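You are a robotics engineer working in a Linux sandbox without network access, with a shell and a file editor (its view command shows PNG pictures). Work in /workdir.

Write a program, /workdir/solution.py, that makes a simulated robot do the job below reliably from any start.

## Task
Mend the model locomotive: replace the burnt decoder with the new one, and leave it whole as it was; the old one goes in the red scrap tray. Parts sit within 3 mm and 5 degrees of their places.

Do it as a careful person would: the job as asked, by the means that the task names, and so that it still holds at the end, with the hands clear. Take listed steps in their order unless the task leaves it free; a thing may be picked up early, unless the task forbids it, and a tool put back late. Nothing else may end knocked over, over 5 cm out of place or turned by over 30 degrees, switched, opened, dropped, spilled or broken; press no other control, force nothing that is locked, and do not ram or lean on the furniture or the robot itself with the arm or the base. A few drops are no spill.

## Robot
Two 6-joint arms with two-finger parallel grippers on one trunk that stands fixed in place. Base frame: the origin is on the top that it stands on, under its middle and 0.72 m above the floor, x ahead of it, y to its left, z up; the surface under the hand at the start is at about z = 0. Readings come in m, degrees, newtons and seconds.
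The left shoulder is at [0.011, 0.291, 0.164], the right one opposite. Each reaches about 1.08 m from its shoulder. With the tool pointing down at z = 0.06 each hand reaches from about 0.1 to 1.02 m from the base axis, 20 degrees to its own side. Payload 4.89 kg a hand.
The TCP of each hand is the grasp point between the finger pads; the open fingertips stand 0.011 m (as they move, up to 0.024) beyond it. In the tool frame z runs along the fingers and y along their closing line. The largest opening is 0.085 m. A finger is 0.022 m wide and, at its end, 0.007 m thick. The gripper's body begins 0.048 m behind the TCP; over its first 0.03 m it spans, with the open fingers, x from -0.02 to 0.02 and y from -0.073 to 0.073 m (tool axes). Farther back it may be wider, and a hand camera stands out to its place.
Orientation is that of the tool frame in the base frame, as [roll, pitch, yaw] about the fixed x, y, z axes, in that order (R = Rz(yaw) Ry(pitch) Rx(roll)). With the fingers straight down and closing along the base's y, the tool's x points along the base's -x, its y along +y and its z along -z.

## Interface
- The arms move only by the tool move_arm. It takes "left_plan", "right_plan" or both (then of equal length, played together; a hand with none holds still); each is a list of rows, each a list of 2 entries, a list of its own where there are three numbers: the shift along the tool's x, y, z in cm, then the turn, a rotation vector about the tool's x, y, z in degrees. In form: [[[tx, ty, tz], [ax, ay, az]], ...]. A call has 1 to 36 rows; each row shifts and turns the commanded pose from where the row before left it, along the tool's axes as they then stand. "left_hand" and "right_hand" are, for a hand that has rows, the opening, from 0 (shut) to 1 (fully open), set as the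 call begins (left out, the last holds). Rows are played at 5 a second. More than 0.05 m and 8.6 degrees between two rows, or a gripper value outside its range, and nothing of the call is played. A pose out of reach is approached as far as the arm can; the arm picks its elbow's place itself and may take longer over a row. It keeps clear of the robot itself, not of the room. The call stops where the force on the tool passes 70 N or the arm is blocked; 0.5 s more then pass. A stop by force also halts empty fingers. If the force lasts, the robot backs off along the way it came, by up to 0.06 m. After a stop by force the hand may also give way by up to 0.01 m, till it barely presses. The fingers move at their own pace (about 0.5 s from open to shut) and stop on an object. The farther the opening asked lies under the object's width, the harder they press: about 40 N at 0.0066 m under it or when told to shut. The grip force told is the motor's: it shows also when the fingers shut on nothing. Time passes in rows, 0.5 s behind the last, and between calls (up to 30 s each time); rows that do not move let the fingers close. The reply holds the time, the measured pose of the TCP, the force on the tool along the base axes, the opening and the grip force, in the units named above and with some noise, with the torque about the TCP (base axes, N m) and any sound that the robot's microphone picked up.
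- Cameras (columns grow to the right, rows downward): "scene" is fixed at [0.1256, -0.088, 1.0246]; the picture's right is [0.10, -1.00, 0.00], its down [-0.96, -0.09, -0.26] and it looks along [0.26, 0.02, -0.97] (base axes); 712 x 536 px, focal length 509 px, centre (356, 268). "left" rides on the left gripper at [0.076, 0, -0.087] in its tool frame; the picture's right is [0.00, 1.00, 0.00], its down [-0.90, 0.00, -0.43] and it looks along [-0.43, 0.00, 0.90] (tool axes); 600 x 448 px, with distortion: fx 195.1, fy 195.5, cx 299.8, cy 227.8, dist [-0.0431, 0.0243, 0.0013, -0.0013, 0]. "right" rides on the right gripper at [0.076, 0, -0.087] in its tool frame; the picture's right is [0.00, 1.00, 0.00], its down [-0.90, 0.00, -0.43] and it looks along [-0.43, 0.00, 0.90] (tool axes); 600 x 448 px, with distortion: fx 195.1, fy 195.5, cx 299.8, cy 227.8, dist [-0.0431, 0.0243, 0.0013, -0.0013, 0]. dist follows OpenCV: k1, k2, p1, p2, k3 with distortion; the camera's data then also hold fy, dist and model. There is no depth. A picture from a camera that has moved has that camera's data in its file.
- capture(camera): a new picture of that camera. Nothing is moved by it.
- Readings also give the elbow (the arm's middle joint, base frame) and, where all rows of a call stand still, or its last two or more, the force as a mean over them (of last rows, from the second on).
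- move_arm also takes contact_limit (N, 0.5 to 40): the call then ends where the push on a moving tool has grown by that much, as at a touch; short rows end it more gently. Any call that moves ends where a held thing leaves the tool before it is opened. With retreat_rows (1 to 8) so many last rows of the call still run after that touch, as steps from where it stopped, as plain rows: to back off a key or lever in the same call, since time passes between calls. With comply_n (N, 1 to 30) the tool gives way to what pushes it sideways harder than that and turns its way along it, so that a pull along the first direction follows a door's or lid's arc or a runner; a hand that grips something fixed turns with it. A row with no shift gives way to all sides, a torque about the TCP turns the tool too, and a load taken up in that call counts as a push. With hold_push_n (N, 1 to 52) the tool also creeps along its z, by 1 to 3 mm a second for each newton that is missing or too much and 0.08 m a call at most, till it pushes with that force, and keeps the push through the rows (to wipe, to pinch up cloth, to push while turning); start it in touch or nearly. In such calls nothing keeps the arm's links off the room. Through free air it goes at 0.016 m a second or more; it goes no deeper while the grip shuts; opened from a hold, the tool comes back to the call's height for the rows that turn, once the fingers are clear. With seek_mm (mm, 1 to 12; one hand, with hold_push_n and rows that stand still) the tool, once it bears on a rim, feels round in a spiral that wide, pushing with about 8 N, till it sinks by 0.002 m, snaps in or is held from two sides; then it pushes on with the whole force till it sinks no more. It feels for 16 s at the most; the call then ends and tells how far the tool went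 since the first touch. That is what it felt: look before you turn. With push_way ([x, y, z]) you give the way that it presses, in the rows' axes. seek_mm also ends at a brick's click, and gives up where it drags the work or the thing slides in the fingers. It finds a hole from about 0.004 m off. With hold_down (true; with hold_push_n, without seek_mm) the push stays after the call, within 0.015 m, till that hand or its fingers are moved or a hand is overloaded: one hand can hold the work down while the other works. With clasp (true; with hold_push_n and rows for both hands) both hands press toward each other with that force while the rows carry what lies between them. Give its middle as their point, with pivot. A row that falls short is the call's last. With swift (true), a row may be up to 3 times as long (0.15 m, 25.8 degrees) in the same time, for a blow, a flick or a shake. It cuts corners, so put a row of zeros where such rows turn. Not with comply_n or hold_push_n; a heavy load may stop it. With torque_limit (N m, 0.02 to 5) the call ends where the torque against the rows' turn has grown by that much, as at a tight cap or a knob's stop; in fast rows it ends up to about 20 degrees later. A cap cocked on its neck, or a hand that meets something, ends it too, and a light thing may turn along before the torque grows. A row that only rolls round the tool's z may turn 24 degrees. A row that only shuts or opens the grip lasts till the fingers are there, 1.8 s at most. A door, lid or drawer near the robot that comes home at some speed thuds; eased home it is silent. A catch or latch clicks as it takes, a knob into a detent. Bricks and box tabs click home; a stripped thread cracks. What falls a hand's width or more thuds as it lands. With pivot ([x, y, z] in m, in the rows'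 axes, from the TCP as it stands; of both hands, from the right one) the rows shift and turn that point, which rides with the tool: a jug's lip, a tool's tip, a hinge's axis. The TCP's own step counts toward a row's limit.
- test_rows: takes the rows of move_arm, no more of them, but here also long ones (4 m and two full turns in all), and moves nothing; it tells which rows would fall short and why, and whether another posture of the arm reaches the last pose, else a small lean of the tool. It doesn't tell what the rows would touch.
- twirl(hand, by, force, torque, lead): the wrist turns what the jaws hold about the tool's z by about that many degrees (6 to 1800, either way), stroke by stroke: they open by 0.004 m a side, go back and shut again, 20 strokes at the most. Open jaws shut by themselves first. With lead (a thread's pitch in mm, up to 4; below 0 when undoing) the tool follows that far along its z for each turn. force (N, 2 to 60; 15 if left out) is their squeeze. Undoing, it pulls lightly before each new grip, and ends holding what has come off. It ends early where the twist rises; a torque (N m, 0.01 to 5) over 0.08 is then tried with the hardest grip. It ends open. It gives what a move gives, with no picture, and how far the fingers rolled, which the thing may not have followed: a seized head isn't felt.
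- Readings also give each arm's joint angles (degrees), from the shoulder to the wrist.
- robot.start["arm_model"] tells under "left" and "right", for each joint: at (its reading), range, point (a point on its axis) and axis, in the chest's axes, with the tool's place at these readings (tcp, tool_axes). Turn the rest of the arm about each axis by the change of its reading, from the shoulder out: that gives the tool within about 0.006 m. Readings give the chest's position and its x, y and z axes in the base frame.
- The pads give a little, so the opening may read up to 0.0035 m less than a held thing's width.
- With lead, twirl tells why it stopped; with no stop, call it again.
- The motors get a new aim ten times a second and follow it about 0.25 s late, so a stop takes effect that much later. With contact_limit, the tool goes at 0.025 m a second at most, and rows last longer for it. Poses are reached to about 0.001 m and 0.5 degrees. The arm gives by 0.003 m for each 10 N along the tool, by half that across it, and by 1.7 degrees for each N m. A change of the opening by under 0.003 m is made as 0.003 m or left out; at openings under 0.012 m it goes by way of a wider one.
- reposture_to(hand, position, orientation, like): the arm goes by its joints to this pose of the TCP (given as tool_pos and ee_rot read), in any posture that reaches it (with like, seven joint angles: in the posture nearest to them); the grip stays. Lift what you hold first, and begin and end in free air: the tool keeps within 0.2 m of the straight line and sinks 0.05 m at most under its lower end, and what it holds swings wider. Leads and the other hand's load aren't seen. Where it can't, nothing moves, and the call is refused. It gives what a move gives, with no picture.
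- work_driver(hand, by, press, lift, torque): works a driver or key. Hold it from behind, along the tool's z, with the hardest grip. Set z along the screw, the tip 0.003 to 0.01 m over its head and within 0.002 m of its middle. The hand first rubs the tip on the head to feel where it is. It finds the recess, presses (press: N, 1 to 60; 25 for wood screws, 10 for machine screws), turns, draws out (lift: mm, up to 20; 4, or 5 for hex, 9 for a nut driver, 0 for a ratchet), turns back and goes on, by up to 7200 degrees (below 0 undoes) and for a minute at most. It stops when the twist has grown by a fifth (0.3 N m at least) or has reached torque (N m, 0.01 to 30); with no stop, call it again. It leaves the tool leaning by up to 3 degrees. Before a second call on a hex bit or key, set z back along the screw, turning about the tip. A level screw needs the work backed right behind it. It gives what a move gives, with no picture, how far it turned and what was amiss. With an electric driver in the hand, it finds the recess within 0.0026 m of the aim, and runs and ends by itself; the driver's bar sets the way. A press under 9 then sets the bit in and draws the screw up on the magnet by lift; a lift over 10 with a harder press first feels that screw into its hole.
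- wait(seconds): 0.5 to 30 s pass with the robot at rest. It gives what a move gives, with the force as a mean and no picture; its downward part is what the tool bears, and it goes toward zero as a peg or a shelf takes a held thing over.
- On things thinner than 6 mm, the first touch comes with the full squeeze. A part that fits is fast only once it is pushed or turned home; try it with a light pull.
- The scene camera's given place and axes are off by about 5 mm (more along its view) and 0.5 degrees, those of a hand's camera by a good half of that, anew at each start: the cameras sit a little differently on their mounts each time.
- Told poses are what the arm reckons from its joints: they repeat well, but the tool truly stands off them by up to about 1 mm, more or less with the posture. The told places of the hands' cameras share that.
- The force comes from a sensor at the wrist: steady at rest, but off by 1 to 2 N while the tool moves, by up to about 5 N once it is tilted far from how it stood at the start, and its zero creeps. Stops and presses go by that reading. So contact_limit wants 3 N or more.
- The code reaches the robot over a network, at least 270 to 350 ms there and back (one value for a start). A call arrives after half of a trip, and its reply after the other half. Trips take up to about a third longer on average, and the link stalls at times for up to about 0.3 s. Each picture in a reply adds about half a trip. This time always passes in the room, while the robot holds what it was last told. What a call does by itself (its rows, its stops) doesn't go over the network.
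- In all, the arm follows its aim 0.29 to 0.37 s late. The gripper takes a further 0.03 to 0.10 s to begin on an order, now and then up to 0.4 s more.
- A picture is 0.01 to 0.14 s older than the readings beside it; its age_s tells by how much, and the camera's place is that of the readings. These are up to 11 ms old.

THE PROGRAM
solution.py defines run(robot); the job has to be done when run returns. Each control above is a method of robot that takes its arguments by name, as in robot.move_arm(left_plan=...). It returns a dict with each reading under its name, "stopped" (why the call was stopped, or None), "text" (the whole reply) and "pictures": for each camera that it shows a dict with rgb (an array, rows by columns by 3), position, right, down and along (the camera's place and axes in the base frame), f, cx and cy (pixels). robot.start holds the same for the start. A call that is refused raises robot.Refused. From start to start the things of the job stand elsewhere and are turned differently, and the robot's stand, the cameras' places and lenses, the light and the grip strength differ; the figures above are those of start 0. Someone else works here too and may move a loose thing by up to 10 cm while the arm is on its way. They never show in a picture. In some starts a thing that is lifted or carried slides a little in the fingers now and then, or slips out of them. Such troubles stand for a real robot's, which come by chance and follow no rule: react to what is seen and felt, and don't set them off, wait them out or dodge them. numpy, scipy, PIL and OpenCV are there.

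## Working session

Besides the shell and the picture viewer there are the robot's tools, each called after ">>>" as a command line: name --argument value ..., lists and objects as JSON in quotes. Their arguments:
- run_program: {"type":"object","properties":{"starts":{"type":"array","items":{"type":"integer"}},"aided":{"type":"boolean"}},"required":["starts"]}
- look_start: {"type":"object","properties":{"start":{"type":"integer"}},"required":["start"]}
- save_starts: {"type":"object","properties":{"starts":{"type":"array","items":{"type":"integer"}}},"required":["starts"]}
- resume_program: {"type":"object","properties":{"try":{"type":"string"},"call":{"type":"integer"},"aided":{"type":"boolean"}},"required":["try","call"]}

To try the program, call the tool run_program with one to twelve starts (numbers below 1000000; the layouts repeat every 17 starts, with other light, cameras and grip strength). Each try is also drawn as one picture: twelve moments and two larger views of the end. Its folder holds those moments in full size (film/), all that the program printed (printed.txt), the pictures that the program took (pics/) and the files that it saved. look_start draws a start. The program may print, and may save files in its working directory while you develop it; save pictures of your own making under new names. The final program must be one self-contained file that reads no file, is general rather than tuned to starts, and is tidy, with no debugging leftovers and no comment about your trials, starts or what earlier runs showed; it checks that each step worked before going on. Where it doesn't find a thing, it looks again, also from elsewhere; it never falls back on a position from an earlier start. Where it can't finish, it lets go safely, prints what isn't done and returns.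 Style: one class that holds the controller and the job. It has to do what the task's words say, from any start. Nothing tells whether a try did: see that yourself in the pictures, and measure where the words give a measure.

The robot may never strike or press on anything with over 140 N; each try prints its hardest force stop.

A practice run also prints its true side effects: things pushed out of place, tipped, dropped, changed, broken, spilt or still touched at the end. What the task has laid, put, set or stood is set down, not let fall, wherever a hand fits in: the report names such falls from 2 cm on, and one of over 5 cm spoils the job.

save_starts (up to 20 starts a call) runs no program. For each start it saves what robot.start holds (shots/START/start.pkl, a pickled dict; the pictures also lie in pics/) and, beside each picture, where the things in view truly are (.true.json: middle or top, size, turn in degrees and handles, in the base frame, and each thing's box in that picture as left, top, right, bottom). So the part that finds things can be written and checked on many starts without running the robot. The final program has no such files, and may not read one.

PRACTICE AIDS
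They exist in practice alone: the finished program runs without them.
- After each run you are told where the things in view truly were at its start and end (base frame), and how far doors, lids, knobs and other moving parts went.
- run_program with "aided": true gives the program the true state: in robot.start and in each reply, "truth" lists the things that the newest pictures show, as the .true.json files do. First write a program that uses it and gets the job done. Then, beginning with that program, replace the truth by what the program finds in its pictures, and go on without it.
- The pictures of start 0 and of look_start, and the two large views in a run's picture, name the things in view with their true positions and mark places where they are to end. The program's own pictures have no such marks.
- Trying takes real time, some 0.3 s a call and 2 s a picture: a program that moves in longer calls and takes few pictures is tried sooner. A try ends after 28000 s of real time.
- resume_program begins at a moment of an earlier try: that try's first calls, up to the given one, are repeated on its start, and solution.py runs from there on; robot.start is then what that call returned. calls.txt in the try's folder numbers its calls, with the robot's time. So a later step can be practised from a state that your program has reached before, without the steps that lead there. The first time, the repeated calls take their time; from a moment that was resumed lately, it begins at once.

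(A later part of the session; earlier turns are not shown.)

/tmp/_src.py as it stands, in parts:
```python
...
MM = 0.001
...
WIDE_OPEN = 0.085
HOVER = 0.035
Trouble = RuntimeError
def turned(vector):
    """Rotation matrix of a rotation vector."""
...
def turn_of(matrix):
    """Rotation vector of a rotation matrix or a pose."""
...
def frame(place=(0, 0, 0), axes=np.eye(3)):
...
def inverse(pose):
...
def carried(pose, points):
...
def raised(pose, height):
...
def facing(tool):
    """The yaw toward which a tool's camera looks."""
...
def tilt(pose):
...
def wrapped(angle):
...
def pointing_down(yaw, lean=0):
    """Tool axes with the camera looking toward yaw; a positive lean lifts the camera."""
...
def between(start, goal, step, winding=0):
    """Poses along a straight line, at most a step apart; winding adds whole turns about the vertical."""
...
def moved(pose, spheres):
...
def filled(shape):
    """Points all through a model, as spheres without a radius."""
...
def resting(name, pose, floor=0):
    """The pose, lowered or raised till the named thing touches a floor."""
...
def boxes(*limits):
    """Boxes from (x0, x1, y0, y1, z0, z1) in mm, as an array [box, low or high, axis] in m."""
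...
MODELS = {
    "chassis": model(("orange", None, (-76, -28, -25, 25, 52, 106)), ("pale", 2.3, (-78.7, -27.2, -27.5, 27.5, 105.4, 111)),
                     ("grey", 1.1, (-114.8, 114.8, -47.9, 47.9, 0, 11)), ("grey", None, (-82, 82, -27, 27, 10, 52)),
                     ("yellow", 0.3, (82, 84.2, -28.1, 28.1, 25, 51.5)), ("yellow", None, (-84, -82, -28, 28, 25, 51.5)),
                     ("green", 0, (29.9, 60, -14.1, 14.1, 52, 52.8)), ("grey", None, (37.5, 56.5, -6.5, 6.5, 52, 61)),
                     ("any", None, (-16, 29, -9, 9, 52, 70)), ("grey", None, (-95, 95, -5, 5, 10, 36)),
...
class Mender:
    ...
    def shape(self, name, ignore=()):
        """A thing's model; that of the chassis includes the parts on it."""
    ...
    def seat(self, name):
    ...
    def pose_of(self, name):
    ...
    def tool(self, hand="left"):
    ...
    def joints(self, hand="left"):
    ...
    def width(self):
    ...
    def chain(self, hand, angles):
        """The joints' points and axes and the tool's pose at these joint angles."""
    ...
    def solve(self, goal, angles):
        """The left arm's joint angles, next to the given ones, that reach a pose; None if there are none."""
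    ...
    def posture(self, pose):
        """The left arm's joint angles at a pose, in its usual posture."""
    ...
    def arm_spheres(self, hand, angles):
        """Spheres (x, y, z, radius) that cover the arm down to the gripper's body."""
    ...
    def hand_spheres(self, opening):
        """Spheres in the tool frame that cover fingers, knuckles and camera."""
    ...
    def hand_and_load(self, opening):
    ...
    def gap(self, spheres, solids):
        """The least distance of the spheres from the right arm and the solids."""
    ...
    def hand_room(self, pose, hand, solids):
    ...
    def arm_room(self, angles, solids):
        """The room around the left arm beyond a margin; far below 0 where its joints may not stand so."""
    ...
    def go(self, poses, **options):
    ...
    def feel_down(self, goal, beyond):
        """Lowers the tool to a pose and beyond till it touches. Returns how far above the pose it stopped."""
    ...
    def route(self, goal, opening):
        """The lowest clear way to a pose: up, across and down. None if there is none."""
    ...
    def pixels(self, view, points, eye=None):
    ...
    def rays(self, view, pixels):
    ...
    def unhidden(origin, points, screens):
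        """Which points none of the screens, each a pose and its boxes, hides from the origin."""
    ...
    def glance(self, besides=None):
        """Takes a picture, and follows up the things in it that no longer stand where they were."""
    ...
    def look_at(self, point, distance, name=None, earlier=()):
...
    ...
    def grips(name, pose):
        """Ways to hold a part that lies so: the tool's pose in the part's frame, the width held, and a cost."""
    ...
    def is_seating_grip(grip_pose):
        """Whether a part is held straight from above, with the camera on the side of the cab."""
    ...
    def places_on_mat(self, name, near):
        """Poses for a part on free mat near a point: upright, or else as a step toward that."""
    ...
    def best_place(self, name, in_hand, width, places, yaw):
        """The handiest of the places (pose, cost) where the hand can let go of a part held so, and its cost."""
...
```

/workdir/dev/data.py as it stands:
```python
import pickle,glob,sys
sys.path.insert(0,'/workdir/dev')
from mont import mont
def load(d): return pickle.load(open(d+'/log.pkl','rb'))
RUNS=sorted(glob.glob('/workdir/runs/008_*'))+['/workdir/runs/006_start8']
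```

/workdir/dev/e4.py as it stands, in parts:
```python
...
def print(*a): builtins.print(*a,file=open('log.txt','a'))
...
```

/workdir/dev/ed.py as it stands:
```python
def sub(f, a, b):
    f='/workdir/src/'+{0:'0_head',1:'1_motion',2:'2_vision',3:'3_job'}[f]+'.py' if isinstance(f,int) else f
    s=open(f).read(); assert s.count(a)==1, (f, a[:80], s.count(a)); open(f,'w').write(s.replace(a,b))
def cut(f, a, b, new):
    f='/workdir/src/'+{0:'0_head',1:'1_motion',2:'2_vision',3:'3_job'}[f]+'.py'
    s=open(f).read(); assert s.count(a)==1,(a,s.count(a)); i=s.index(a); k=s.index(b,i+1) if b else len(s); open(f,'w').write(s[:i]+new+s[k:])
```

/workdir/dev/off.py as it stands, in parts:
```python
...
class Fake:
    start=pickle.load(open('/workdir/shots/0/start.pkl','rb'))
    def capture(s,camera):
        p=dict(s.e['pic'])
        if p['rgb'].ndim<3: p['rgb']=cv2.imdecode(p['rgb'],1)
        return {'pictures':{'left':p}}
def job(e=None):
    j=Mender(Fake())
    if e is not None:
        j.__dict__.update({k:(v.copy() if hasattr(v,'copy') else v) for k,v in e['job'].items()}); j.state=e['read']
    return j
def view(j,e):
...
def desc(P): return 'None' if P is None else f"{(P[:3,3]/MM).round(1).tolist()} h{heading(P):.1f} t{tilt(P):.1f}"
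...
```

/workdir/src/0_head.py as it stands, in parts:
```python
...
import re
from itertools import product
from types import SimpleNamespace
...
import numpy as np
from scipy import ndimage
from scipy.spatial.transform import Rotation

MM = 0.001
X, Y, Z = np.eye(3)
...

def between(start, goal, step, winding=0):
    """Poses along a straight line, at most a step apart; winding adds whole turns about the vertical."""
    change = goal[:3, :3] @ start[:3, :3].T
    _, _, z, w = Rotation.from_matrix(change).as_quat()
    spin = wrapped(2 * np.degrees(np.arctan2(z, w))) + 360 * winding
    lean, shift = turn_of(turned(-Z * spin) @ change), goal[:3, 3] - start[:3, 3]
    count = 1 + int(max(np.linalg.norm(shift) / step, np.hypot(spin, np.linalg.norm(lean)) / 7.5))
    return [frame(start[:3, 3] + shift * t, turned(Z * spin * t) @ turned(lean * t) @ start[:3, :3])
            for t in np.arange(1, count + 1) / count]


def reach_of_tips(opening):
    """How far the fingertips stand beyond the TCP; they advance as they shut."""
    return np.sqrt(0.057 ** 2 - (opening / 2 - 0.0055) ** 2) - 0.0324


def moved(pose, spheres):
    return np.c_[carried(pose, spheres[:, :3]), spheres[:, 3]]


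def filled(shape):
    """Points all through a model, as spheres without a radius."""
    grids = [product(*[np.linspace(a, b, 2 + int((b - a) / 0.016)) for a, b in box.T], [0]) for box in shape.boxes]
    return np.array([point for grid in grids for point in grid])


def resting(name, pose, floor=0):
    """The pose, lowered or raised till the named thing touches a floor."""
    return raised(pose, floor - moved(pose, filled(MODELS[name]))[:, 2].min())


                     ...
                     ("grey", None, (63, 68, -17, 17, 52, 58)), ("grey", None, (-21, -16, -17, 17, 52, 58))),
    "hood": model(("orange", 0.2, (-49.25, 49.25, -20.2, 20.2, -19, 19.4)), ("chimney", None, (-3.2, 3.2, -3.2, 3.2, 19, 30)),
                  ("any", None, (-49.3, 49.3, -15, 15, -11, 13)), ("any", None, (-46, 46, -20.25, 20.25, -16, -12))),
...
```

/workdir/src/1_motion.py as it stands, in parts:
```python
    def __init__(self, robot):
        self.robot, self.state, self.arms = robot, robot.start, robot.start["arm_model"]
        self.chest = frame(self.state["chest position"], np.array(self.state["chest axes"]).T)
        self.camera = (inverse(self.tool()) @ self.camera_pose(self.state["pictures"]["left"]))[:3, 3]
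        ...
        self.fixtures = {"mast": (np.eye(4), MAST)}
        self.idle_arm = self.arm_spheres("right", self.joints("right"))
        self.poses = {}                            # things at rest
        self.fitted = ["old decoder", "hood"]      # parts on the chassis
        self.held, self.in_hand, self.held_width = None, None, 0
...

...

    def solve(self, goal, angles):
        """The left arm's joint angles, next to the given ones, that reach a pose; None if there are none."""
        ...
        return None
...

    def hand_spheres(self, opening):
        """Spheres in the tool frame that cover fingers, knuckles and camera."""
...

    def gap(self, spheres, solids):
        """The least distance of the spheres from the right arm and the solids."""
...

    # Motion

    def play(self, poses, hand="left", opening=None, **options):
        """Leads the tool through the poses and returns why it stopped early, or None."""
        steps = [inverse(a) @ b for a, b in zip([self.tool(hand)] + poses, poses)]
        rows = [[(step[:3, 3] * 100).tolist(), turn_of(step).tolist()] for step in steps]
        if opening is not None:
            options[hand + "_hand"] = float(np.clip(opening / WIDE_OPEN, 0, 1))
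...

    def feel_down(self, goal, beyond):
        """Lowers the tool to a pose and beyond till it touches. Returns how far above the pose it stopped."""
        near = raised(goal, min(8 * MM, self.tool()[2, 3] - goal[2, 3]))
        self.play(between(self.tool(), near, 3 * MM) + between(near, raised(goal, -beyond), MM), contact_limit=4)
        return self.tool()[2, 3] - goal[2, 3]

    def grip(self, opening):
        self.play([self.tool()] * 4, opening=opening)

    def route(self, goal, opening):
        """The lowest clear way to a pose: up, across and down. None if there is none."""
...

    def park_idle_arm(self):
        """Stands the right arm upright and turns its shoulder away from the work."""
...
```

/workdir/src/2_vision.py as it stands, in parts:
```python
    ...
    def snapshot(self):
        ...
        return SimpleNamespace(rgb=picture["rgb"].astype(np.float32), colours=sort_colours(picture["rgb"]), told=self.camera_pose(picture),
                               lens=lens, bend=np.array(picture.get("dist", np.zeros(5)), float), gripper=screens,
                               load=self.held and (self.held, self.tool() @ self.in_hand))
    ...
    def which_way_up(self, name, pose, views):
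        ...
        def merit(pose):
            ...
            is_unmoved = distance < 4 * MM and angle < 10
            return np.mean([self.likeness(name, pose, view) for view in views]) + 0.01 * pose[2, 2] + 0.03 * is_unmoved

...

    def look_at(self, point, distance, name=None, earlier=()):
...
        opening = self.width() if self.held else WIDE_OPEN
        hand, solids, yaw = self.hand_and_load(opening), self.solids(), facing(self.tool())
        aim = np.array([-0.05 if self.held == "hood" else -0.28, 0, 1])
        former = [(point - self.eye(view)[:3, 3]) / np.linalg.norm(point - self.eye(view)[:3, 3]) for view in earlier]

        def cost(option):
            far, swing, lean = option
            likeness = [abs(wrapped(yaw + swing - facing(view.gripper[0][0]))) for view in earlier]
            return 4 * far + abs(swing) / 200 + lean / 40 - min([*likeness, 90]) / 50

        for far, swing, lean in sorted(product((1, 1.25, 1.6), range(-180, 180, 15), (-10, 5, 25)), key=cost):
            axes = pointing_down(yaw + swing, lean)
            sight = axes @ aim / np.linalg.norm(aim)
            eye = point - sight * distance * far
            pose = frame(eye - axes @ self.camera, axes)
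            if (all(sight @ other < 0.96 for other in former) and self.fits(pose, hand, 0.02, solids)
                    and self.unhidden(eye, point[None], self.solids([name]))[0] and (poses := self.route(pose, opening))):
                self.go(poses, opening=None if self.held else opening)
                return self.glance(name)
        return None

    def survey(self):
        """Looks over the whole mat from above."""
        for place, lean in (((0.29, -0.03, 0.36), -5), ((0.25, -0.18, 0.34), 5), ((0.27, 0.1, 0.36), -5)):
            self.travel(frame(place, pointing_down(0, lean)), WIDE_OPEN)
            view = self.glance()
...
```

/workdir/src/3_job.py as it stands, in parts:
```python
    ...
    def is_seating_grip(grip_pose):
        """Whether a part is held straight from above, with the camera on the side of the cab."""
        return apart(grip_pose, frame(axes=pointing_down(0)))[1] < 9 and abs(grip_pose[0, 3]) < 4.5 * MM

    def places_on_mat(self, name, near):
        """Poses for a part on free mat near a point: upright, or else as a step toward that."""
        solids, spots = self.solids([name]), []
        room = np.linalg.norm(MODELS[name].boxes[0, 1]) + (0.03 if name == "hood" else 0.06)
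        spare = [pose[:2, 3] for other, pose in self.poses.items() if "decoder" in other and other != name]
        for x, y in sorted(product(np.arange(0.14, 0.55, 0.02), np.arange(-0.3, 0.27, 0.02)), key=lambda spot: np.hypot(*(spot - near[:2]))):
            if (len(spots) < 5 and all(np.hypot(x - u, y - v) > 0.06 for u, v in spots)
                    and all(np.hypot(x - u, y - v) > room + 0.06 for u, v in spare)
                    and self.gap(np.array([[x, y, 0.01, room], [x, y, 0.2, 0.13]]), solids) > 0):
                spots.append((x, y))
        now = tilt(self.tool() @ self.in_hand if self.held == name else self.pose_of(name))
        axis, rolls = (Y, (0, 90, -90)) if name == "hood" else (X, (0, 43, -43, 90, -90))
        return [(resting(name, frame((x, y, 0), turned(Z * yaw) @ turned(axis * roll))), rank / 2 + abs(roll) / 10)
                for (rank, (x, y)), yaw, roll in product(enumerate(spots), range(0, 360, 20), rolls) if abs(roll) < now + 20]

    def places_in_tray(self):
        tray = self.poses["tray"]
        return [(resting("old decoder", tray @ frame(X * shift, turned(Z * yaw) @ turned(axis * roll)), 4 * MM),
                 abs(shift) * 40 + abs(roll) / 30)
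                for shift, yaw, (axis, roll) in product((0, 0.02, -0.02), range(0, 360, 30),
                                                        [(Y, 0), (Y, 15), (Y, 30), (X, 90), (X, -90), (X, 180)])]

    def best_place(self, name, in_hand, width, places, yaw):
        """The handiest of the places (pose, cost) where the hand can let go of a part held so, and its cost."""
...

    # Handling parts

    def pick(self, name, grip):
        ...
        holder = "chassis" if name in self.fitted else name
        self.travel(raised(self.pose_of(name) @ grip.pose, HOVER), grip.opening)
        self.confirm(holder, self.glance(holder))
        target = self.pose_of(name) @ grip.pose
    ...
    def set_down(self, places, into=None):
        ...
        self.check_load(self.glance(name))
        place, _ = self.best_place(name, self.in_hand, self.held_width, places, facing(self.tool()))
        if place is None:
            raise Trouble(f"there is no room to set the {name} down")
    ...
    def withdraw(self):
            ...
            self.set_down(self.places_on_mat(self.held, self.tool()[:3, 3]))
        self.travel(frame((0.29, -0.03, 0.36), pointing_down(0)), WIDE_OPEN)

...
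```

```bash
cd /workdir && ls runs/010_start12; grep -B3 -A1 -m2 "no clear way" runs/010_start12/log.txt | cut -c1-230; tail -5 runs/010_start12/log.txt | cut -c1-200; grep -B8 -m1 "no clear way" runs/010_start10/log.txt | cut -c1-230;  grep -B4 -A6 -m1 "no clear way" runs/010_start2/log.txt | cut -c1-230; grep -c . runs/010_start*/log.txt; grep -H "leant\|struck\|thud\|touch" runs/010_start*/log.txt | grep -v "first touch" | cut -c1-200
```

```text
log.txt
pics
printed.txt
solution.py
 pick hood grip([-0.0, 0.0, 9.7]h180.0t180.0 [0. 0. 0.] o0.052 c0.00) = None [-0.13  0.22  9.7 ] TRUE [0.191, 0.025, 0.112] -131.0 0 (0.4s)
 95.5 #28 > set_down list90
  check_load v9 = True [-0.43  0.52 10.46] [-0.   0.2  0.2] world [191.2, 24.0, 105.3]h-131.3t0.3 TRUE [0.191, 0.025, 0.111] -131.0 0 (0.0s)
 !! set_down list90: RuntimeError there is no clear way for the arm
95.5 #29 > back_off 
111.0 #30 > take_hood_off 
 111.0 #30 > set_down list90
  check_load v10 = True [0.01 0.41 9.97] [-0.1  0.8  0.2] world [191.4, 24.3, 140.2]h-131.3t0.9 TRUE [0.191, 0.025, 0.147] -131.0 0 (0.0s)
 !! set_down list90: RuntimeError there is no clear way for the arm
111.0 #31 > back_off 
   look_at [0.56, 0.2, 0.015] 0.2225 hood = None [63.1, 238.6, 102.2]h18.7t155.1 (15.0s)
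   look_at [0.56, 0.2, 0.05] 0.205 hood = None [63.1, 238.6, 102.2]h18.7t155.1 (14.7s)
   look_at [0.56, 0.2, 0.12] 0.17 hood = None [63.1, 238.6, 102.2]h18.7t155.1 (10.4s)
  !! search hood: RuntimeError the hood was not found
378.2 #105 > back_off 
  look_at [0.257, -0.338, 0.01] 0.125 new decoder [v20] = v21 [294.8, -325.3, 72.0]h-161.4t175.1 (0.8s)
  recognise new decoder [v20,v21] = True [257.0, -338.1, 11.9]h156.5t2.2 TRUE [0.257, -0.339, 0.009] -24.0 0 (0.8s)
  look_at [0.257, -0.338, 0.012] 0.125 new decoder [v20,v21] = v22 [257.8, -341.4, 121.3]h108.5t170.0 (0.7s)
  recognise new decoder [v20,v21,v22] = True [257.1, -338.1, 12.0]h156.5t1.9 TRUE [0.257, -0.339, 0.009] -24.0 0 (1.0s)
 read_label [v20,v21,v22] = 1.086  (0.2s)
 best_grip new decoder = None  (0.2s)
 best_grip new decoder list90 = grip([6.2, 0.0, 17.0]h180.0t160.0 [ 0. 20.  0.] o0.030 c0.51)  (0.2s)
 163.3 #63 > pick new decoder grip([6.2, 0.0, 17.0]h180.0t160.0 [ 0. 20.  0.] o0.030 c0.51)
 !! pick new decoder grip([6.2, 0.0, 17.0]h180.0t160.0 [ 0. 20.  0.] o0.030 c0.51): RuntimeError there is no clear way for the arm
  settle  = None [-0.03  0.06 -0.36] [0.15 0.07 0.26] #149 (0.0s)
 pick hood grip([-0.0, 0.0, 9.7]h180.0t180.0 [0. 0. 0.] o0.052 c0.00) = None [-0.08  0.06  9.32] TRUE [0.282, 0.251, 0.06] -102.0 0 (0.4s)
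 414.8 #153 > press_home hood 0.075 0.0015
  check_load v50 = True [-0.41  0.11 10.63] [-0.1  1.3  0.3] world [282.0, 251.5, 53.1]h-101.9t1.4 TRUE [0.282, 0.251, 0.06] -102.0 0 (0.0s)
 !! press_home hood 0.075 0.0015: RuntimeError there is no clear way for the arm
414.8 #154 > back_off 
424.3 #155 > put_hood_on 
 424.3 #155 > press_home hood 0.075 0.0015
  check_load v51 = True [-0.25  0.17 11.01] [-0.1  1.4  0.4] world [281.8, 251.6, 87.8]h-102.1t1.4 TRUE [0.282, 0.251, 0.095] -102.0 0 (0.1s)
  check_load v52 = True [-0.15  0.08 14.14] [-0.1  1.3  0.2] world [226.1, -81.0, 142.1]h-91.1t0.2 TRUE [0.226, -0.081, 0.149] -91.0 1 (0.0s)
  confirm chassis v52 = None [227.0, -55.8, 0.0]h-91.2t0.0 TRUE [0.227, -0.056, 0.056] -91.0 0 (0.1s)
runs/010_start10/log.txt:165
runs/010_start11/log.txt:283
runs/010_start12/log.txt:189
runs/010_start13/log.txt:219
runs/010_start14/log.txt:140
runs/010_start15/log.txt:252
runs/010_start2/log.txt:193
runs/010_start3/log.txt:255
runs/010_start4/log.txt:137
runs/010_start5/log.txt:172
runs/010_start6/log.txt:163
runs/010_start8/log.txt:138
runs/010_start2/log.txt:      #72 188.6 {'left_hand': 1.0} ['the right upper arm leant on something, up to 16 N'] [0.1411, -0.3336, 0.1027] [0.1, 0.0, 0.6] 0.0851
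runs/010_start5/log.txt:      #135 487.9 {'left_hand': 1.0} ['the right upper arm leant on something, up to 9 N'] [0.0986, -0.3045, 0.0967] [0.0, 0.0, -0.5] 0.0852
```

```bash
cd /workdir && cat > /tmp/t6.py <<'EOF'
exec(open('/workdir/dev/off.py').read())
np.set_printoptions(suppress=True,precision=1,linewidth=200)
def show(j,goal,opening,h):
    hand,solids=j.hand_and_load(opening),j.solids(); start=j.tool(); a=j.joints()
    print('start',desc(start),a,'goal',desc(goal),j.posture(goal))
    up,over=(raised(e,max(0,h-e[2,3])) for e in (start,goal))
    for P in [start]+between(start,up,0.05)+between(up,over,0.05)+between(over,goal,0.05):
        a=j.solve(P,a); sp=j.arm_spheres('left',a)
        print(desc(P),a,round(j.arm_room(a,solids)*1000),round(j.hand_room(P,hand,solids)*1000), {n:round(j.gap(sp,[s])*1000) for n,s in zip(list(j.poses)+list(j.fixtures),solids) if j.gap(sp,[s])<j.gap(sp,[]) and j.gap(sp,[s])<0.02})
L=load('/workdir/runs/010_start10'); j=job(L[23]); print(L[22]['call']); j.state=L[22]['read']
j.poses['new decoder']=frame((0.257,-0.338,0.012),turned(Z*-23.5))
G=raised(j.poses['new decoder']@frame((0.0062,0,0.017),pointing_down(0,20)),HOVER); show(j,G,0.03,0.13)
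L=load('/workdir/runs/010_start2'); j=job(L[50]); G=j.seat('hood')@frame((0.0015,0,0.075))@inverse(j.in_hand); show(j,G,0.04,0.2)
EOF
python3 /tmp/t6.py; grep -n -E "look_at|feel_down|best_grip" runs/010_start12/log.txt | cut -c1-150 | sed -n '8,45p'
```

```text
63
start [257.8, -341.4, 121.3] h108.5 t170.0 [ 65.2  39.7   0.   72.7 122.3  88.8  -6.2] goal [262.7, -340.5, 64.0] h156.5 t160.0 [61.5 55.6  0.  47.  86.6 77.8 36.3]
[257.8, -341.4, 121.3] h108.5 t170.0 [ 65.2  39.7   0.   72.7 122.3  88.8  -6.2] 7 74 {'mast': 19}
[257.8, -341.4, 130.0] h108.5 t170.0 [ 65.3  39.2   0.   72.1 121.2  88.8  -6.2] 9 75 {}
[258.4, -341.3, 130.0] h114.5 t173.7 [ 65.6  40.7   0.   68.  115.1  90.1   0.1] 2 74 {'mast': 14}
[259.0, -341.2, 130.0] h120.5 t177.5 [ 65.7  42.6   0.   63.6 108.7  90.4   6.1] -5 75 {'mast': 7}
[259.6, -341.1, 130.0] h126.5 t178.7 [ 65.5  44.6   0.   59.  102.4  89.9  11.9] -12 76 {'mast': 0}
[260.2, -340.9, 130.0] h132.5 t175.0 [65.  46.7  0.  54.4 96.3 88.6 17.5] -16 76 {'mast': -4}
[260.9, -340.8, 130.0] h138.5 t171.2 [64.4 48.8  0.  50.  90.7 86.7 22.7] -16 78 {'mast': -4}
[261.5, -340.7, 130.0] h144.5 t167.5 [63.6 50.8  0.  46.  85.7 84.2 27.5] -12 82 {'mast': 0}
[262.1, -340.6, 130.0] h150.5 t163.7 [62.6 52.6  0.  42.6 81.4 81.3 32.1] -6 87 {'mast': 6}
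[262.7, -340.5, 130.0] h156.5 t160.0 [61.5 54.   0.  40.2 78.1 77.9 36.3] 2 87 {'mast': 14}
[262.7, -340.5, 97.0] h156.5 t160.0 [61.5 54.4  0.  44.3 82.7 77.9 36.3] 3 55 {'mast': 15}
[262.7, -340.5, 64.0] h156.5 t160.0 [61.5 55.6  0.  47.  86.5 77.9 36.3] 4 23 {'mast': 16}
start [281.9, 251.9, 63.7] h78.4 t179.7 [  8.4 -21.4   0.  151.9 130.7  90.  -93.3] goal [226.6, -81.1, 155.3] h89.2 t179.8 [ 57.    8.9   0.  109.4 118.2  90.  -33.8]
[281.9, 251.9, 63.7] h78.4 t179.7 [  8.4 -21.4   0.  151.9 130.7  90.  -93.3] 92 36 {}
[281.9, 251.9, 109.1] h78.4 t179.7 [  8.4 -28.2   0.  146.9 119.   90.  -93.2] 92 82 {}
[281.9, 251.9, 154.6] h78.4 t179.7 [  8.5 -32.4   0.  141.3 109.2  90.  -93.2] 92 127 {}
[281.9, 251.9, 200.0] h78.4 t179.7 [  8.5 -34.8   0.  135.3 100.8  90.  -93.2] -1000 172 {}
[274.0, 204.3, 200.0] h79.9 t179.8 [ 19.2 -29.4   0.  133.1 103.9  90.1 -80.9] 92 146 {}
[266.1, 156.7, 200.0] h81.5 t179.8 [ 28.5 -23.5   0.  130.1 106.8  90.1 -70.1] 92 104 {}
[258.2, 109.2, 200.0] h83.0 t179.9 [ 36.3 -17.4   0.  126.4 109.1  90.1 -60.7] 92 71 {}
[250.3, 61.6, 200.0] h84.6 t179.9 [ 42.9 -11.3   0.  122.  110.8  90.1 -52.6] 92 61 {}
[242.4, 14.0, 200.0] h86.1 t179.9 [ 48.4  -5.3   0.  117.  111.7  90.1 -45.6] 92 61 {}
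[234.5, -33.6, 200.0] h87.6 t179.9 [ 53.    0.6   0.  111.4 111.9  90.  -39.4] 92 61 {}
[226.6, -81.1, 200.0] h89.2 t179.8 [ 56.9   6.4   0.  105.2 111.4  90.  -33.9] 91 61 {}
[226.6, -81.1, 155.3] h89.2 t179.8 [ 56.9   9.    0.  109.3 118.2  90.  -33.9] 91 16 {}
51:  feel_down [139.8, 180.4, 30.0]h40.5t178.8 0.015 = -0.0005296  (0.0s)
54:  look_at [0.141, 0.18, 0.018] 0.16 hood [] = v14 [120.9, 176.2, 91.6]h10.8t170.0 (0.1s)
58:  look_at [0.207, 0.043, 0.07] 0.18 chassis [] = v15 [195.8, 39.8, 161.0]h10.8t170.1 (0.1s)
60: best_grip old decoder = grip([-0.0, 0.0, 18.1]h180.0t180.0 [0. 0. 0.] o0.030 c0.25)  (0.2s)
67:  look_at [0.264, -0.31, 0.02] 0.2 tray [] = v18 [262.3, -311.6, 129.7]h48.9t169.8 (0.1s)
74:  feel_down [269.5, -284.4, 33.3]h55.8t178.5 0.015 = 0.0005623  (0.0s)
77:  look_at [0.271, -0.284, 0.017] 0.125 old decoder [] = v21 [251.3, -313.5, 58.4]h55.8t170.0 (0.1s)
79:  look_at [0.271, -0.284, 0.018] 0.125 old decoder [v21] = v22 [242.0, -264.7, 59.1]h-34.1t170.1 (0.1s)
84:  look_at [0.137, -0.243, 0.011] 0.125 new decoder [] = v23 [108.0, -223.3, 52.1]h-34.0t170.1 (0.1s)
86:  look_at [0.138, -0.247, 0.016] 0.125 new decoder [v23] = v24 [157.5, -217.3, 58.0]h-124.0t170.1 (0.2s)
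88:  look_at [0.139, -0.247, 0.018] 0.125 new decoder [v23,v24] = v25 [169.0, -267.2, 59.5]h146.2t169.9 (0.1s)
91: best_grip new decoder = grip([-0.0, 0.0, 22.4]h180.0t180.0 [0. 0. 0.] o0.030 c0.75)  (0.1s)
104:  feel_down [175.9, 7.5, 88.8]h48.7t179.5 0.004 = 0.001276  (0.0s)
109:   look_at [0.177, 0.007, 0.067] 0.125 new decoder [] = v31 [153.7, -19.2, 108.9]h48.9t170.0 (0.1s)
112:   look_at [0.177, 0.008, 0.068] 0.125 new decoder [v31] = v32 [145.2, 22.2, 108.8]h-26.0t169.8 (0.2s)
118:  look_at [0.141, 0.18, 0.019] 0.16 hood [] = v33 [122.9, 188.4, 91.9]h-26.5t170.0 (0.1s)
120:  look_at [0.134, 0.24, 0.05] 0.16 hood [v33] = None [122.9, 188.4, 91.9]h-26.5t170.0 (43.9s)
122:   look_at [0.134, 0.24, 0.015] 0.2225 hood = None [122.9, 188.4, 91.9]h-26.5t170.0 (48.9s)
123:   look_at [0.134, 0.24, 0.05] 0.205 hood = None [122.9, 188.4, 91.9]h-26.5t170.0 (44.6s)
124:   look_at [0.134, 0.24, 0.12] 0.17 hood = None [122.9, 188.4, 91.9]h-26.5t170.0 (36.5s)
125:   look_at [0.139, -0.247, 0.015] 0.2225 hood = v34 [146.6, -249.5, 144.9]h-26.5t170.0 (0.1s)
127:  look_at [0.134, 0.24, 0.05] 0.16 hood [] = v35 [151.5, 184.7, 97.3]h108.9t155.2 (38.3s)
129:  look_at [0.118, 0.258, 0.02] 0.16 hood [v35] = v36 [63.5, 238.8, 67.8]h18.7t155.1 (0.1s)
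131: best_grip hood = None  (0.1s)
132: best_grip hood list90 = grip([6.5, -0.0, 11.2]h-0.0t150.0 [ -47.   -0. -174.] o0.052 c0.79)  (0.5s)
138:  look_at [0.118, 0.258, 0.019] 0.16 hood [] = None [63.1, 238.6, 102.2]h18.7t155.1 (22.2s)
140:   look_at [0.118, 0.258, 0.015] 0.2225 hood = None [63.1, 238.6, 102.2]h18.7t155.1 (18.5s)
141:   look_at [0.118, 0.258, 0.05] 0.205 hood = None [63.1, 238.6, 102.2]h18.7t155.1 (17.1s)
142:   look_at [0.118, 0.258, 0.12] 0.17 hood = None [63.1, 238.6, 102.2]h18.7t155.1 (16.2s)
143:   look_at [0.139, -0.247, 0.015] 0.2225 hood = None [63.1, 238.6, 102.2]h18.7t155.1 (103.6s)
144:   look_at [0.139, -0.247, 0.05] 0.205 hood = None [63.1, 238.6, 102.2]h18.7t155.1 (117.0s)
145:   look_at [0.139, -0.247, 0.12] 0.17 hood = None [63.1, 238.6, 102.2]h18.7t155.1 (115.7s)
146:   look_at [0.208, 0.042, 0.015] 0.2225 hood = None [63.1, 238.6, 102.2]h18.7t155.1 (0.6s)
147:   look_at [0.208, 0.042, 0.05] 0.205 hood = None [63.1, 238.6, 102.2]h18.7t155.1 (0.6s)
148:   look_at [0.208, 0.042, 0.12] 0.17 hood = None [63.1, 238.6, 102.2]h18.7t155.1 (119.0s)
149:   look_at [0.276, -0.304, 0.015] 0.2225 hood = None [63.1, 238.6, 102.2]h18.7t155.1 (88.8s)
150:   look_at [0.276, -0.304, 0.05] 0.205 hood = None [63.1, 238.6, 102.2]h18.7t155.1 (105.6s)
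151:   look_at [0.276, -0.304, 0.12] 0.17 hood = None [63.1, 238.6, 102.2]h18.7t155.1 (104.0s)
```

```bash
cd /workdir && cp -r src src_v1 && python3 - <<'EOF'
exec(open('/workdir/dev/ed.py').read())
sub(0,'''from scipy import ndimage
from scipy.spatial.transform''','''from scipy import ndimage
from scipy.sparse.csgraph import dijkstra
from scipy.spatial.distance import cdist
from scipy.spatial.transform''')
cut(0,'def between(','def reach_of_tips','''def between(start, goal, step, about=0):
    """Poses along a straight line, at most a step apart, turning round the vertical by about so many degrees."""
    change = goal[:3, :3] @ start[:3, :3].T
    _, _, z, w = Rotation.from_matrix(change).as_quat()
    spin = about + wrapped(2 * np.degrees(np.arctan2(z, w)) - about)
    lean, shift = turn_of(turned(-Z * spin) @ change), goal[:3, 3] - start[:3, 3]
    count = 1 + int(max(np.linalg.norm(shift) / step, np.hypot(spin, np.linalg.norm(lean)) / 7.5))
    return [frame(start[:3, 3] + shift * t, turned(Z * spin * t) @ turned(lean * t) @ start[:3, :3])
            for t in np.arange(1, count + 1) / count]


''')
cut(0,'def moved(','def filled','''def moved(poses, spheres):
    """Spheres (x, y, z, radius) carried to a pose, or to each of many."""
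    centres = spheres[:, :3] @ np.swapaxes(poses[..., :3, :3], -1, -2) + poses[..., None, :3, 3]
    return np.concatenate([centres, np.broadcast_to(spheres[:, 3:], (*centres.shape[:-1], 1))], -1)


def lowest(spheres):
    return (spheres[..., 2] - spheres[..., 3]).min(-1)


def gap(spheres, solids, balls):
    """The least distance of each set of spheres from the balls and the solids, each a pose and its boxes."""
    def outside(points, parts):
        out = np.maximum(parts[:, 0] - points[:, None], points[:, None] - parts[:, 1])
        return (np.linalg.norm(np.maximum(out, 0), axis=2) + np.minimum(out.max(2), 0)).min(1)

    centres, radii = spheres[..., :3].reshape(-1, 3), spheres[..., 3].ravel()
    gaps = (cdist(centres, balls[:, :3]) - balls[:, 3]).min(1, initial=1)
    for pose, parts in solids:
        local = carried(inverse(pose), centres)
        margin = radii[:, None] + 0.04
        near = np.all((local > parts.min((0, 1)) - margin) & (local < parts.max((0, 1)) + margin), 1)
        gaps[near] = np.minimum(gaps[near], outside(local[near], parts))
    return np.minimum(gaps - radii, 0.04).reshape(spheres.shape[:-1]).min(-1)


def arm_spheres(corners):
    """Spheres along an arm's links, from the corners of its middle line: shoulder, elbow (2), wrist (3), hand."""
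    links = ((0.06, 12, 0), (0.06, 4, 0), (0.042, 14, 0), (0.044, 5, 0.15), (0.044, 4, 0.15), (0.044, 5, 0.1))
    spheres = []
    for start, end, (radius, count, overhang) in zip(corners, corners[1:], links):
        centres = np.linspace(start + overhang * (start - end), end, count, axis=-2)
        spheres.append(np.concatenate([centres, np.full_like(centres[..., :1], radius)], -1))
    return np.concatenate(spheres, -2)


''')
sub(0,'floor - moved(pose, filled(MODELS[name]))[:, 2].min())','floor - lowest(moved(pose, filled(MODELS[name]))))')
sub(0,'("chimney", None, (-3.2, 3.2, -3.2, 3.2, 19, 30))','("chimney", None, (-2, 2, -2, 2, 19, 30))')
sub(1,'''        self.idle_arm = self.arm_spheres("right", self.joints("right"))
        self.poses''','''        self.idle_arm = self.right_arm()
        self.poses''')
cut(1,'    def solve(','    def hand_spheres','''    def column(self, hand):
        """Spheres over the base of an arm."""
        top = carried(self.chest, self.arms[hand]["point"][0])
        return np.linspace([*top[:2], 0, 0.075], [*top, 0.07], 6)

    def right_arm(self):
        """Spheres over the right arm as it stands."""
        (base, shoulder, _, elbow, wrist1, wrist2, _), axes, tool = self.chain("right", self.joints("right"))
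        corners = [shoulder, elbow + axes[1] * ((shoulder - elbow) @ axes[1]), elbow, wrist1, wrist2,
                   carried(tool, Z * carried(inverse(tool), wrist2)[2]), tool[:3, 3]]
        housing = np.linspace([*base, 0.065], [*base + 1.15 * (shoulder - base), 0.065], 5)
        return np.vstack([self.column("right"), housing, arm_spheres(corners)])

    def left_arm(self, tools):
        """The left arm in its usual posture at each of many tool poses.

        Returns its spheres, a measure of the room left to the joints' limits, and the yaw wound up in the wrist.
        """
        model = self.arms["left"]
        points, (_, across, *_, roll, _) = np.array(model["point"]), np.array(model["axis"])
        aside = np.abs((points - points[0]) @ across)
        upper, fore = (np.linalg.norm(np.cross(points[k] - points[i], across)) for i, k in ((1, 3), (3, 4)))
        base, (x, y, z, tcp) = carried(self.chest, points[0]), np.moveaxis(tools[:, :3], 2, 0)
        crossing = tcp - z * ((model["tcp"] - points[5]) @ model["tool_axes"][2])
        radius = np.linalg.norm((crossing - base)[:, :2], axis=1)
        bearing = np.arctan2(*(crossing - base).T[1::-1]) + np.arcsin(np.minimum(aside[5] / radius, 1))
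        ahead = np.c_[np.cos(bearing), np.sin(bearing), 0 * bearing]
        right = np.cross(ahead, Z)
        bend = np.linalg.norm(np.cross(right, z), axis=1)
        link = np.cross(right, z) / np.maximum(bend, 0.01)[:, None]
        wrist = crossing - link * abs((points[6] - points[5]) @ roll) - aside[5] * right
        span = np.linalg.norm(wrist - base, axis=1, keepdims=True)
        along, way = (upper ** 2 - fore ** 2 + span ** 2) / (2 * span), (wrist - base) / span
        elbow = base + way * along + np.cross(right, way) * np.sqrt(np.maximum(upper ** 2 - along ** 2, 0))
        corners = [base + aside[1] * right, elbow + aside[1] * right, elbow + aside[3] * right, wrist + aside[4] * right,
                   wrist + aside[5] * right, crossing, tcp - 0.105 * z]
        twist = np.degrees(np.arctan2(-np.sum(link * y, 1), -np.sum(link * x, 1)))
        limits = [np.sum((elbow - base) * ahead, 1) + 0.55 * upper, upper + fore - 0.015 - span[:, 0], span[:, 0] - 0.14,
                  radius - aside[5] - 0.03, bend - 0.35, (model["range"][6][1] - 4 - np.abs(twist)) / 100]
        return arm_spheres(corners), np.min(limits, 0), twist + np.degrees(bearing)

''')
cut(1,'    def gap(','    # Motion','''    def hand_room(self, tools, hand, solids):
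        """The room round the hand at each pose; the controller keeps it well away from the robot itself."""
        spheres, robot = moved(tools, hand), np.vstack([self.idle_arm, self.column("left")]) + [0, 0, 0, 0.014]
        return np.minimum(gap(spheres, solids, robot), lowest(spheres) + MM)

    def arm_room(self, tools, solids):
        """The room round the left arm at each pose, beyond a margin."""
        spheres, to_limits, _ = self.left_arm(tools)
        return np.minimum(np.minimum(gap(spheres, solids, self.idle_arm), lowest(spheres)) - 0.012, to_limits)

    def fits(self, tools, hand, margin, solids):
        return (self.hand_room(tools, hand, solids) > margin) & (self.arm_room(tools, solids) > 0)

''')
sub(1,'''        steps = [inverse(a) @ b for a, b in zip([self.tool(hand)] + poses, poses)]
        rows = [[(step[:3, 3] * 100).tolist(), turn_of(step).tolist()] for step in steps]
''','''        rows = self.rows(poses, hand)
''')
sub(1,'''    def play(self,''','''    def rows(self, poses, hand="left"):
        steps = [inverse(a) @ b for a, b in zip([self.tool(hand)] + poses, poses)]
        return [[(step[:3, 3] * 100).tolist(), turn_of(step).tolist()] for step in steps]

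    def play(self,''')
cut(1,'    def feel_down','    def grip(','''    def feel_down(self, goal, beyond):
        """Lowers the tool to a pose and beyond till it touches. Returns how far above the pose it stopped."""
        near = raised(goal, min(8 * MM, self.tool()[2, 3] - goal[2, 3]))
        self.play(between(self.tool(), near, 3 * MM) + between(near, raised(goal, -beyond), MM), contact_limit=4)
        return self.tool()[2, 3] - goal[2, 3]

''')
cut(1,'    def route(','    def park_idle_arm','''    def route(self, goal):
        """The shortest clear way to a pose, by points over its ends and over the mat's middle; None if there is none."""
        hand, solids = self.hand_and_load(self.width()), self.solids()
        step, margin = (0.025, 0.02) if self.held else (0.035, 0.015)

        def room(tools):
            return np.minimum(self.arm_room(tools, solids), self.hand_room(tools, hand, solids) - margin)

        ends = (self.tool(), goal)
        rises = [0, 0.02, 0.04, 0.07, 0.1, 0.14, 0.19, 0.25]
        hubs = [frame(place, turned(Z * swing) @ end[:3, :3])
                for place in product((0.24, 0.36), (-0.15, 0.08), (0.14, 0.24, 0.34)) for end in ends for swing in (-25, 25)]
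        nodes = np.array([raised(end, rise) for rise in rises for end in ends] + hubs)
        lack, yaws = np.minimum(room(nodes), 0), self.left_arm(nodes)[2]
        usable = lack >= np.r_[np.tile(lack[:2], len(rises)), np.zeros(len(hubs))] - MM
        costs = cdist(nodes[:, :3, 3], nodes[:, :3, 3]) + np.abs(yaws - yaws[:, None]) / 1000 + 0.03
        costs[~usable], costs[:, ~usable], legs = np.inf, np.inf, {}
        while (towards := dijkstra(costs, indices=1, return_predecessors=True)[1])[0] >= 0:
            poses, a = [], 0
            while a != 1:
                b = towards[a]
                if (a, b) not in legs:
                    legs[a, b] = between(nodes[a], nodes[b], step, yaws[b] - yaws[a])
                    least = np.linspace(lack[a], lack[b], len(legs[a, b]) + 1)[1:] - 2 * MM
                    if np.any(room(np.array(legs[a, b])) < least):
                        costs[b, a] = np.inf
                        break
                poses, a = poses + legs[a, b] + [nodes[b]], b
            else:
                return poses
        return None

    def can_reach(self, goal):
        """Whether a clear way leads to above a pose, and the robot confirms that it can follow it down to there."""
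        poses = self.route(raised(goal, HOVER))
        return bool(poses) and "fall short" not in self.robot.test_rows(
            left_plan=self.rows(poses[::-1 - len(poses) // 30][::-1] + [goal]))["text"]

    def travel(self, goal):
        poses = self.route(goal)
        if poses is None:
            raise Trouble("there is no clear way for the arm")
        self.go(poses)

''')
sub(1,'''        self.idle_arm = self.arm_spheres("right", self.joints("right"))
''','''        self.idle_arm = self.right_arm()
''')
cut(2,'    def look_at(','    def survey','''    def look_at(self, point, distance, name=None, earlier=()):
        """Takes a picture of a point from a clear place unlike those of the earlier pictures, if there is one."""
        hand, solids, screens = self.hand_and_load(self.width()), self.solids(), self.solids([name])
        aim = np.array([-0.05 if self.held == "hood" else -0.28, 0, 1])
        former = [self.rays(view, self.pixels(view, point))[0] for view in earlier]
        options, yaw_now = [], self.left_arm(self.tool()[None])[2]
        for far, yaw, lean in product((1, 1.25, 1.6), range(0, 360, 15), (-10, 5, 25)):
            axes = pointing_down(facing(self.tool()) + yaw, lean)
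            sight = axes @ aim / np.linalg.norm(aim)
            if all(sight @ other < 0.96 for other in former):
                novelty = min([abs(wrapped(facing(axes) - facing(view.tool))) for view in earlier] + [90])
                options.append((4 * far + lean / 40 - novelty / 50, frame(point - sight * distance * far - axes @ self.camera, axes)))
        costs, tools = map(np.array, zip(*options))
        costs += np.abs(self.left_arm(tools)[2] - yaw_now) / 200
        costs[~self.fits(tools, hand, 0.02, solids)] = np.inf
        tools = (tools[k] for k in np.argsort(costs) if costs[k] < np.inf
                 and self.unhidden(carried(tools[k], self.camera), point[None], screens)[0])
        for tool in islice(tools, 5):
            if poses := self.route(tool):
                self.go(poses)
                return self.glance(name)
        return None

''')
sub(2,'''        tools = (tools[k] for k in np.argsort(costs) if costs[k] < np.inf
                 and self.unhidden(carried(tools[k], self.camera), point[None], screens)[0])
        for tool in islice(tools, 5):''','''        in_sight = (tools[k] for k in np.argsort(costs) if costs[k] < np.inf
                    and self.unhidden(carried(tools[k], self.camera), point[None], screens)[0])
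        for tool in islice(in_sight, 5):''')
sub(0,'from itertools import product','from itertools import islice, product')
sub(2,'''lens=lens, bend=np.array(picture.get("dist", np.zeros(5)), float), gripper=screens,''','''lens=lens, bend=np.array(picture.get("dist", np.zeros(5)), float), gripper=screens, tool=self.tool(),''')
sub(2,'pointing_down(0, lean)), WIDE_OPEN)','pointing_down(0, lean)))')
sub(2,'+ 0.01 * pose[2, 2] + 0.03 * is_unmoved','+ 0.04 * pose[2, 2] + 0.03 * is_unmoved')
sub(3,'pointing_down(0)), WIDE_OPEN)','pointing_down(0)))')
cut(3,'    def places_on_mat','    def places_in_tray','''    def places_on_mat(self, name, near):
        """Poses, with their costs, for a part on free mat near a point: upright, or else as a step toward that."""
        room = np.linalg.norm(MODELS[name].boxes[0, 1]) + (0.03 if name == "hood" else 0.05)
        grid = np.array(list(product(np.arange(0.14, 0.55, 0.02), np.arange(-0.3, 0.27, 0.02))))
        spheres = np.array([[[x, y, 0.01, room], [x, y, 0.2, 0.13]] for x, y in grid])
        spare = [[*pose[:3, 3], 0.06] for other, pose in self.poses.items() if "decoder" in other and other != name]
        grid = grid[gap(spheres, self.solids([name]), np.vstack([self.idle_arm, *spare])) > 0]
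        posts = np.array([self.column("left")[0, :2], self.column("right")[0, :2], (0, 0)])
        cramp = np.maximum([0.38, 0.25, 0.27] - cdist(grid, posts), 0).sum(1)
        spots = []
        for spot in grid[np.argsort(np.linalg.norm(grid - near[:2], axis=1) + 3 * cramp)]:
            if len(spots) < 5 and all(np.linalg.norm(spot - other) > 0.06 for other in spots):
                spots.append(spot)
        now = tilt(self.tool() @ self.in_hand if self.held == name else self.pose_of(name))
        axis, rolls = (Y, (0, 90, -90)) if name == "hood" else (X, (0, 43, -43, 90, -90))
        rests = [(resting(name, frame(axes=turned(axis * roll))), abs(roll) / 10) for roll in rolls if abs(roll) < now + 20]
        return [(frame((*spot, 0), turned(Z * yaw)) @ rest, cost + rank / 2)
                for (rank, spot), yaw, (rest, cost) in product(enumerate(spots), range(0, 360, 20), rests)]

''')
cut(3,'    def best_place','    # Handling parts','''    def rank_places(self, name, grip_pose, width, places, start):
        """Those places (pose, cost) where the hand can let go of a part held so, the handiest from a start first."""
        if not places:
            return []
        hand, solids = np.vstack([self.hand_spheres(width + 0.012), self.hand_spheres(width)]), self.solids([name])
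        poses, costs = map(np.array, zip(*places))
        tools = poses @ grip_pose
        yaws = self.left_arm(np.array([start, *tools]))[2]
        costs = costs + (np.degrees(np.arccos(-tools[:, 2, 2].clip(-1, 1))) / 40) ** 2 + np.abs(yaws[1:] - yaws[0]) / 120
        kept = np.flatnonzero((tools[:, 2, 2] < -0.4) & (np.abs(tools[:, 2, 1]) < 0.3) & (lowest(moved(tools, hand)) > 0.5 * MM))
        for up in (0, HOVER):
            kept = kept[self.fits(raised(tools[kept], up), hand, 1.5 * MM, solids)] if len(kept) else kept
        return [places[k][:1] + (costs[k],) for k in kept[np.argsort(costs[kept])]]

    def best_grip(self, name, places=None):
        """The handiest grip that can take a part where it lies and bring it to one of the places, or onto its seat."""
        pose, others, options = self.pose_of(name), self.solids([name]), []
        for grip in sorted(self.grips(name, pose), key=lambda grip: grip.cost):
            if len(options) > 20 and grip.cost > sorted(option.cost for option in options)[20]:
                break
            if places is None and not self.is_seating_grip(grip.pose):
                continue
            tools = np.array([raised(pose @ grip.pose, up) for up in (0, 0.012, HOVER)])
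            for squeeze, play, margin in ((0, 0.012, 2.5 * MM), (1, 0.008, 1.5 * MM), (3, 0.005, 0.5 * MM)):
                opened = self.hand_spheres(grip.width + play)
                if (self.hand_room(tools[0], opened, [(pose, MODELS[name].boxes)]) > 0
                        and self.fits(tools, np.vstack([opened, self.hand_spheres(grip.width)]), margin, others).all()):
                    onward = [(None, 0)] if places is None else self.rank_places(name, grip.pose, grip.width, places, tools[0])
                    if onward:
                        grip.opening, grip.cost = grip.width + play, grip.cost + squeeze + onward[0][1]
                        options.append(grip)
                    break
        options.sort(key=lambda grip: grip.cost)
        return next((grip for grip in options[:30] if self.can_reach(pose @ grip.pose)), None)

''')
sub(3,'''        self.travel(raised(self.pose_of(name) @ grip.pose, HOVER), grip.opening)
''','''        if grip.opening < self.width():
            self.grip(grip.opening)
        self.travel(raised(self.pose_of(name) @ grip.pose, HOVER))
        if grip.opening > self.width() + MM:
            self.grip(grip.opening)
''')
sub(3,'''        place, _ = self.best_place(name, self.in_hand, self.held_width, places, facing(self.tool()))
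''','''        ranked = self.rank_places(name, inverse(self.in_hand), self.held_width, places, self.tool())
        place = next((pose for pose, _ in ranked[:30] if self.can_reach(pose @ inverse(self.in_hand))), None)
''')
sub('/workdir/dev/off.py','''    def capture(s,camera):''','''    def test_rows(s,**k): return {'text':'every row is in reach'}
    def capture(s,camera):''')
sub('/workdir/dev/off.py','''j.state=e['read']
    return j''','''j.state=e['read']; j.idle_arm=j.right_arm()
    return j''')
EOF
cat > /tmp/t6.py <<'EOF'
exec(open('/workdir/dev/off.py').read())
np.set_printoptions(suppress=True,precision=3,linewidth=200)
for r in ('10','5','2'):
    L=load('/workdir/runs/010_start'+r); err=[]
    for e in L:
        j=job(e); P,_,T=j.chain('left',j.joints()); S,lim,yaw=j.left_arm(j.tool()[None])
        err.append((np.linalg.norm(S[0,15,:3]-P[3]),np.linalg.norm(S[0,29,:3]-P[4]),np.linalg.norm(S[0,34,:3]-P[5]),abs(yaw[0]-(j.joints()[6]-j.joints()[0])),-lim[0]))
    print(r,np.max(err,0))
L=load('/workdir/runs/010_start10'); j=job(L[23]); j.state=L[22]['read']; j.poses['new decoder']=frame((0.257,-0.338,0.012),turned(Z*-23.5))
t0=time.time(); g=j.best_grip('new decoder'); print(g and desc(g.pose),time.time()-t0)
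t0=time.time(); g=j.best_grip('new decoder',j.places_on_mat('new decoder',j.poses['new decoder'][:3,3])); print(g and desc(g.pose),time.time()-t0)
L=load('/workdir/runs/010_start2'); j=job(L[50]); G=j.seat('hood')@frame((0.0015,0,0.075))@inverse(j.in_hand); t0=time.time(); R=j.route(G); print(len(R),time.time()-t0,[desc(a) for a,b in zip(R,R[1:]) if np.allclose(a,b)])
for r,k in (('5',23),('2',23),('11',23),('3',23)):
    L=load('/workdir/runs/010_start'+r); j=job(L[k]); j.state=L[k-1]['read']; n='new decoder'
    t0=time.time(); g=j.best_grip(n); print(r,g and desc(g.pose),time.time()-t0)
    t0=time.time(); pl=j.places_on_mat(n,j.poses[n][:3,3]); g=j.best_grip(n,pl); P=j.rank_places(n,g.pose,g.width,pl,j.poses[n]@g.pose)[0]; print('  ',g and desc(j.poses[n]@g.pose),g.opening,g.cost,desc(P[0]),desc(P[0]@g.pose),time.time()-t0)
EOF
python3 /tmp/t6.py
```

```text
10 [ 0.001  0.001  0.001  0.122 -0.004]
5 [ 0.001  0.001  0.001  0.133 -0.069]
2 [ 0.001  0.001  0.001  0.123 -0.022]
None 0.13080787658691406
[0.0, 3.0, 17.2] h-90.0 t170.0 1.5013303756713867
21 0.10158967971801758 ['[281.9, 251.9, 163.7] h78.4 t179.7', '[226.6, -81.1, 155.3] h89.2 t179.8']
5 None 0.1074986457824707
   [118.7, -276.5, 30.3] h154.4 t172.2 0.0376 7.744960797040605 [180.0, -160.0, 11.2] h120.0 t43.0 [168.7, -166.5, 28.5] h-150.0 t143.0 3.830995559692383
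2 None 0.10613059997558594
   [153.5, -310.2, 40.7] h39.5 t166.9 0.0416 1.5519666957457907 [360.0, 180.0, 12.0] h-60.0 t0.0 [363.6, 182.1, 35.5] h30.0 t170.0 2.4634385108947754
11 None 0.052767276763916016
   [275.6, -302.5, 26.9] h-86.0 t173.2 0.0416 4.2770885919233645 [360.0, -200.0, 12.0] h140.0 t0.0 [363.3, -196.0, 29.7] h-130.0 t130.0 2.4665658473968506
3 None 0.06595277786254883
   [319.7, -265.4, 28.3] h-99.7 t166.7 0.0296 0.3672351794122757 [260.0, -300.0, 12.0] h80.0 t0.0 [261.0, -294.6, 27.0] h-100.0 t160.0 1.1541674137115479
```

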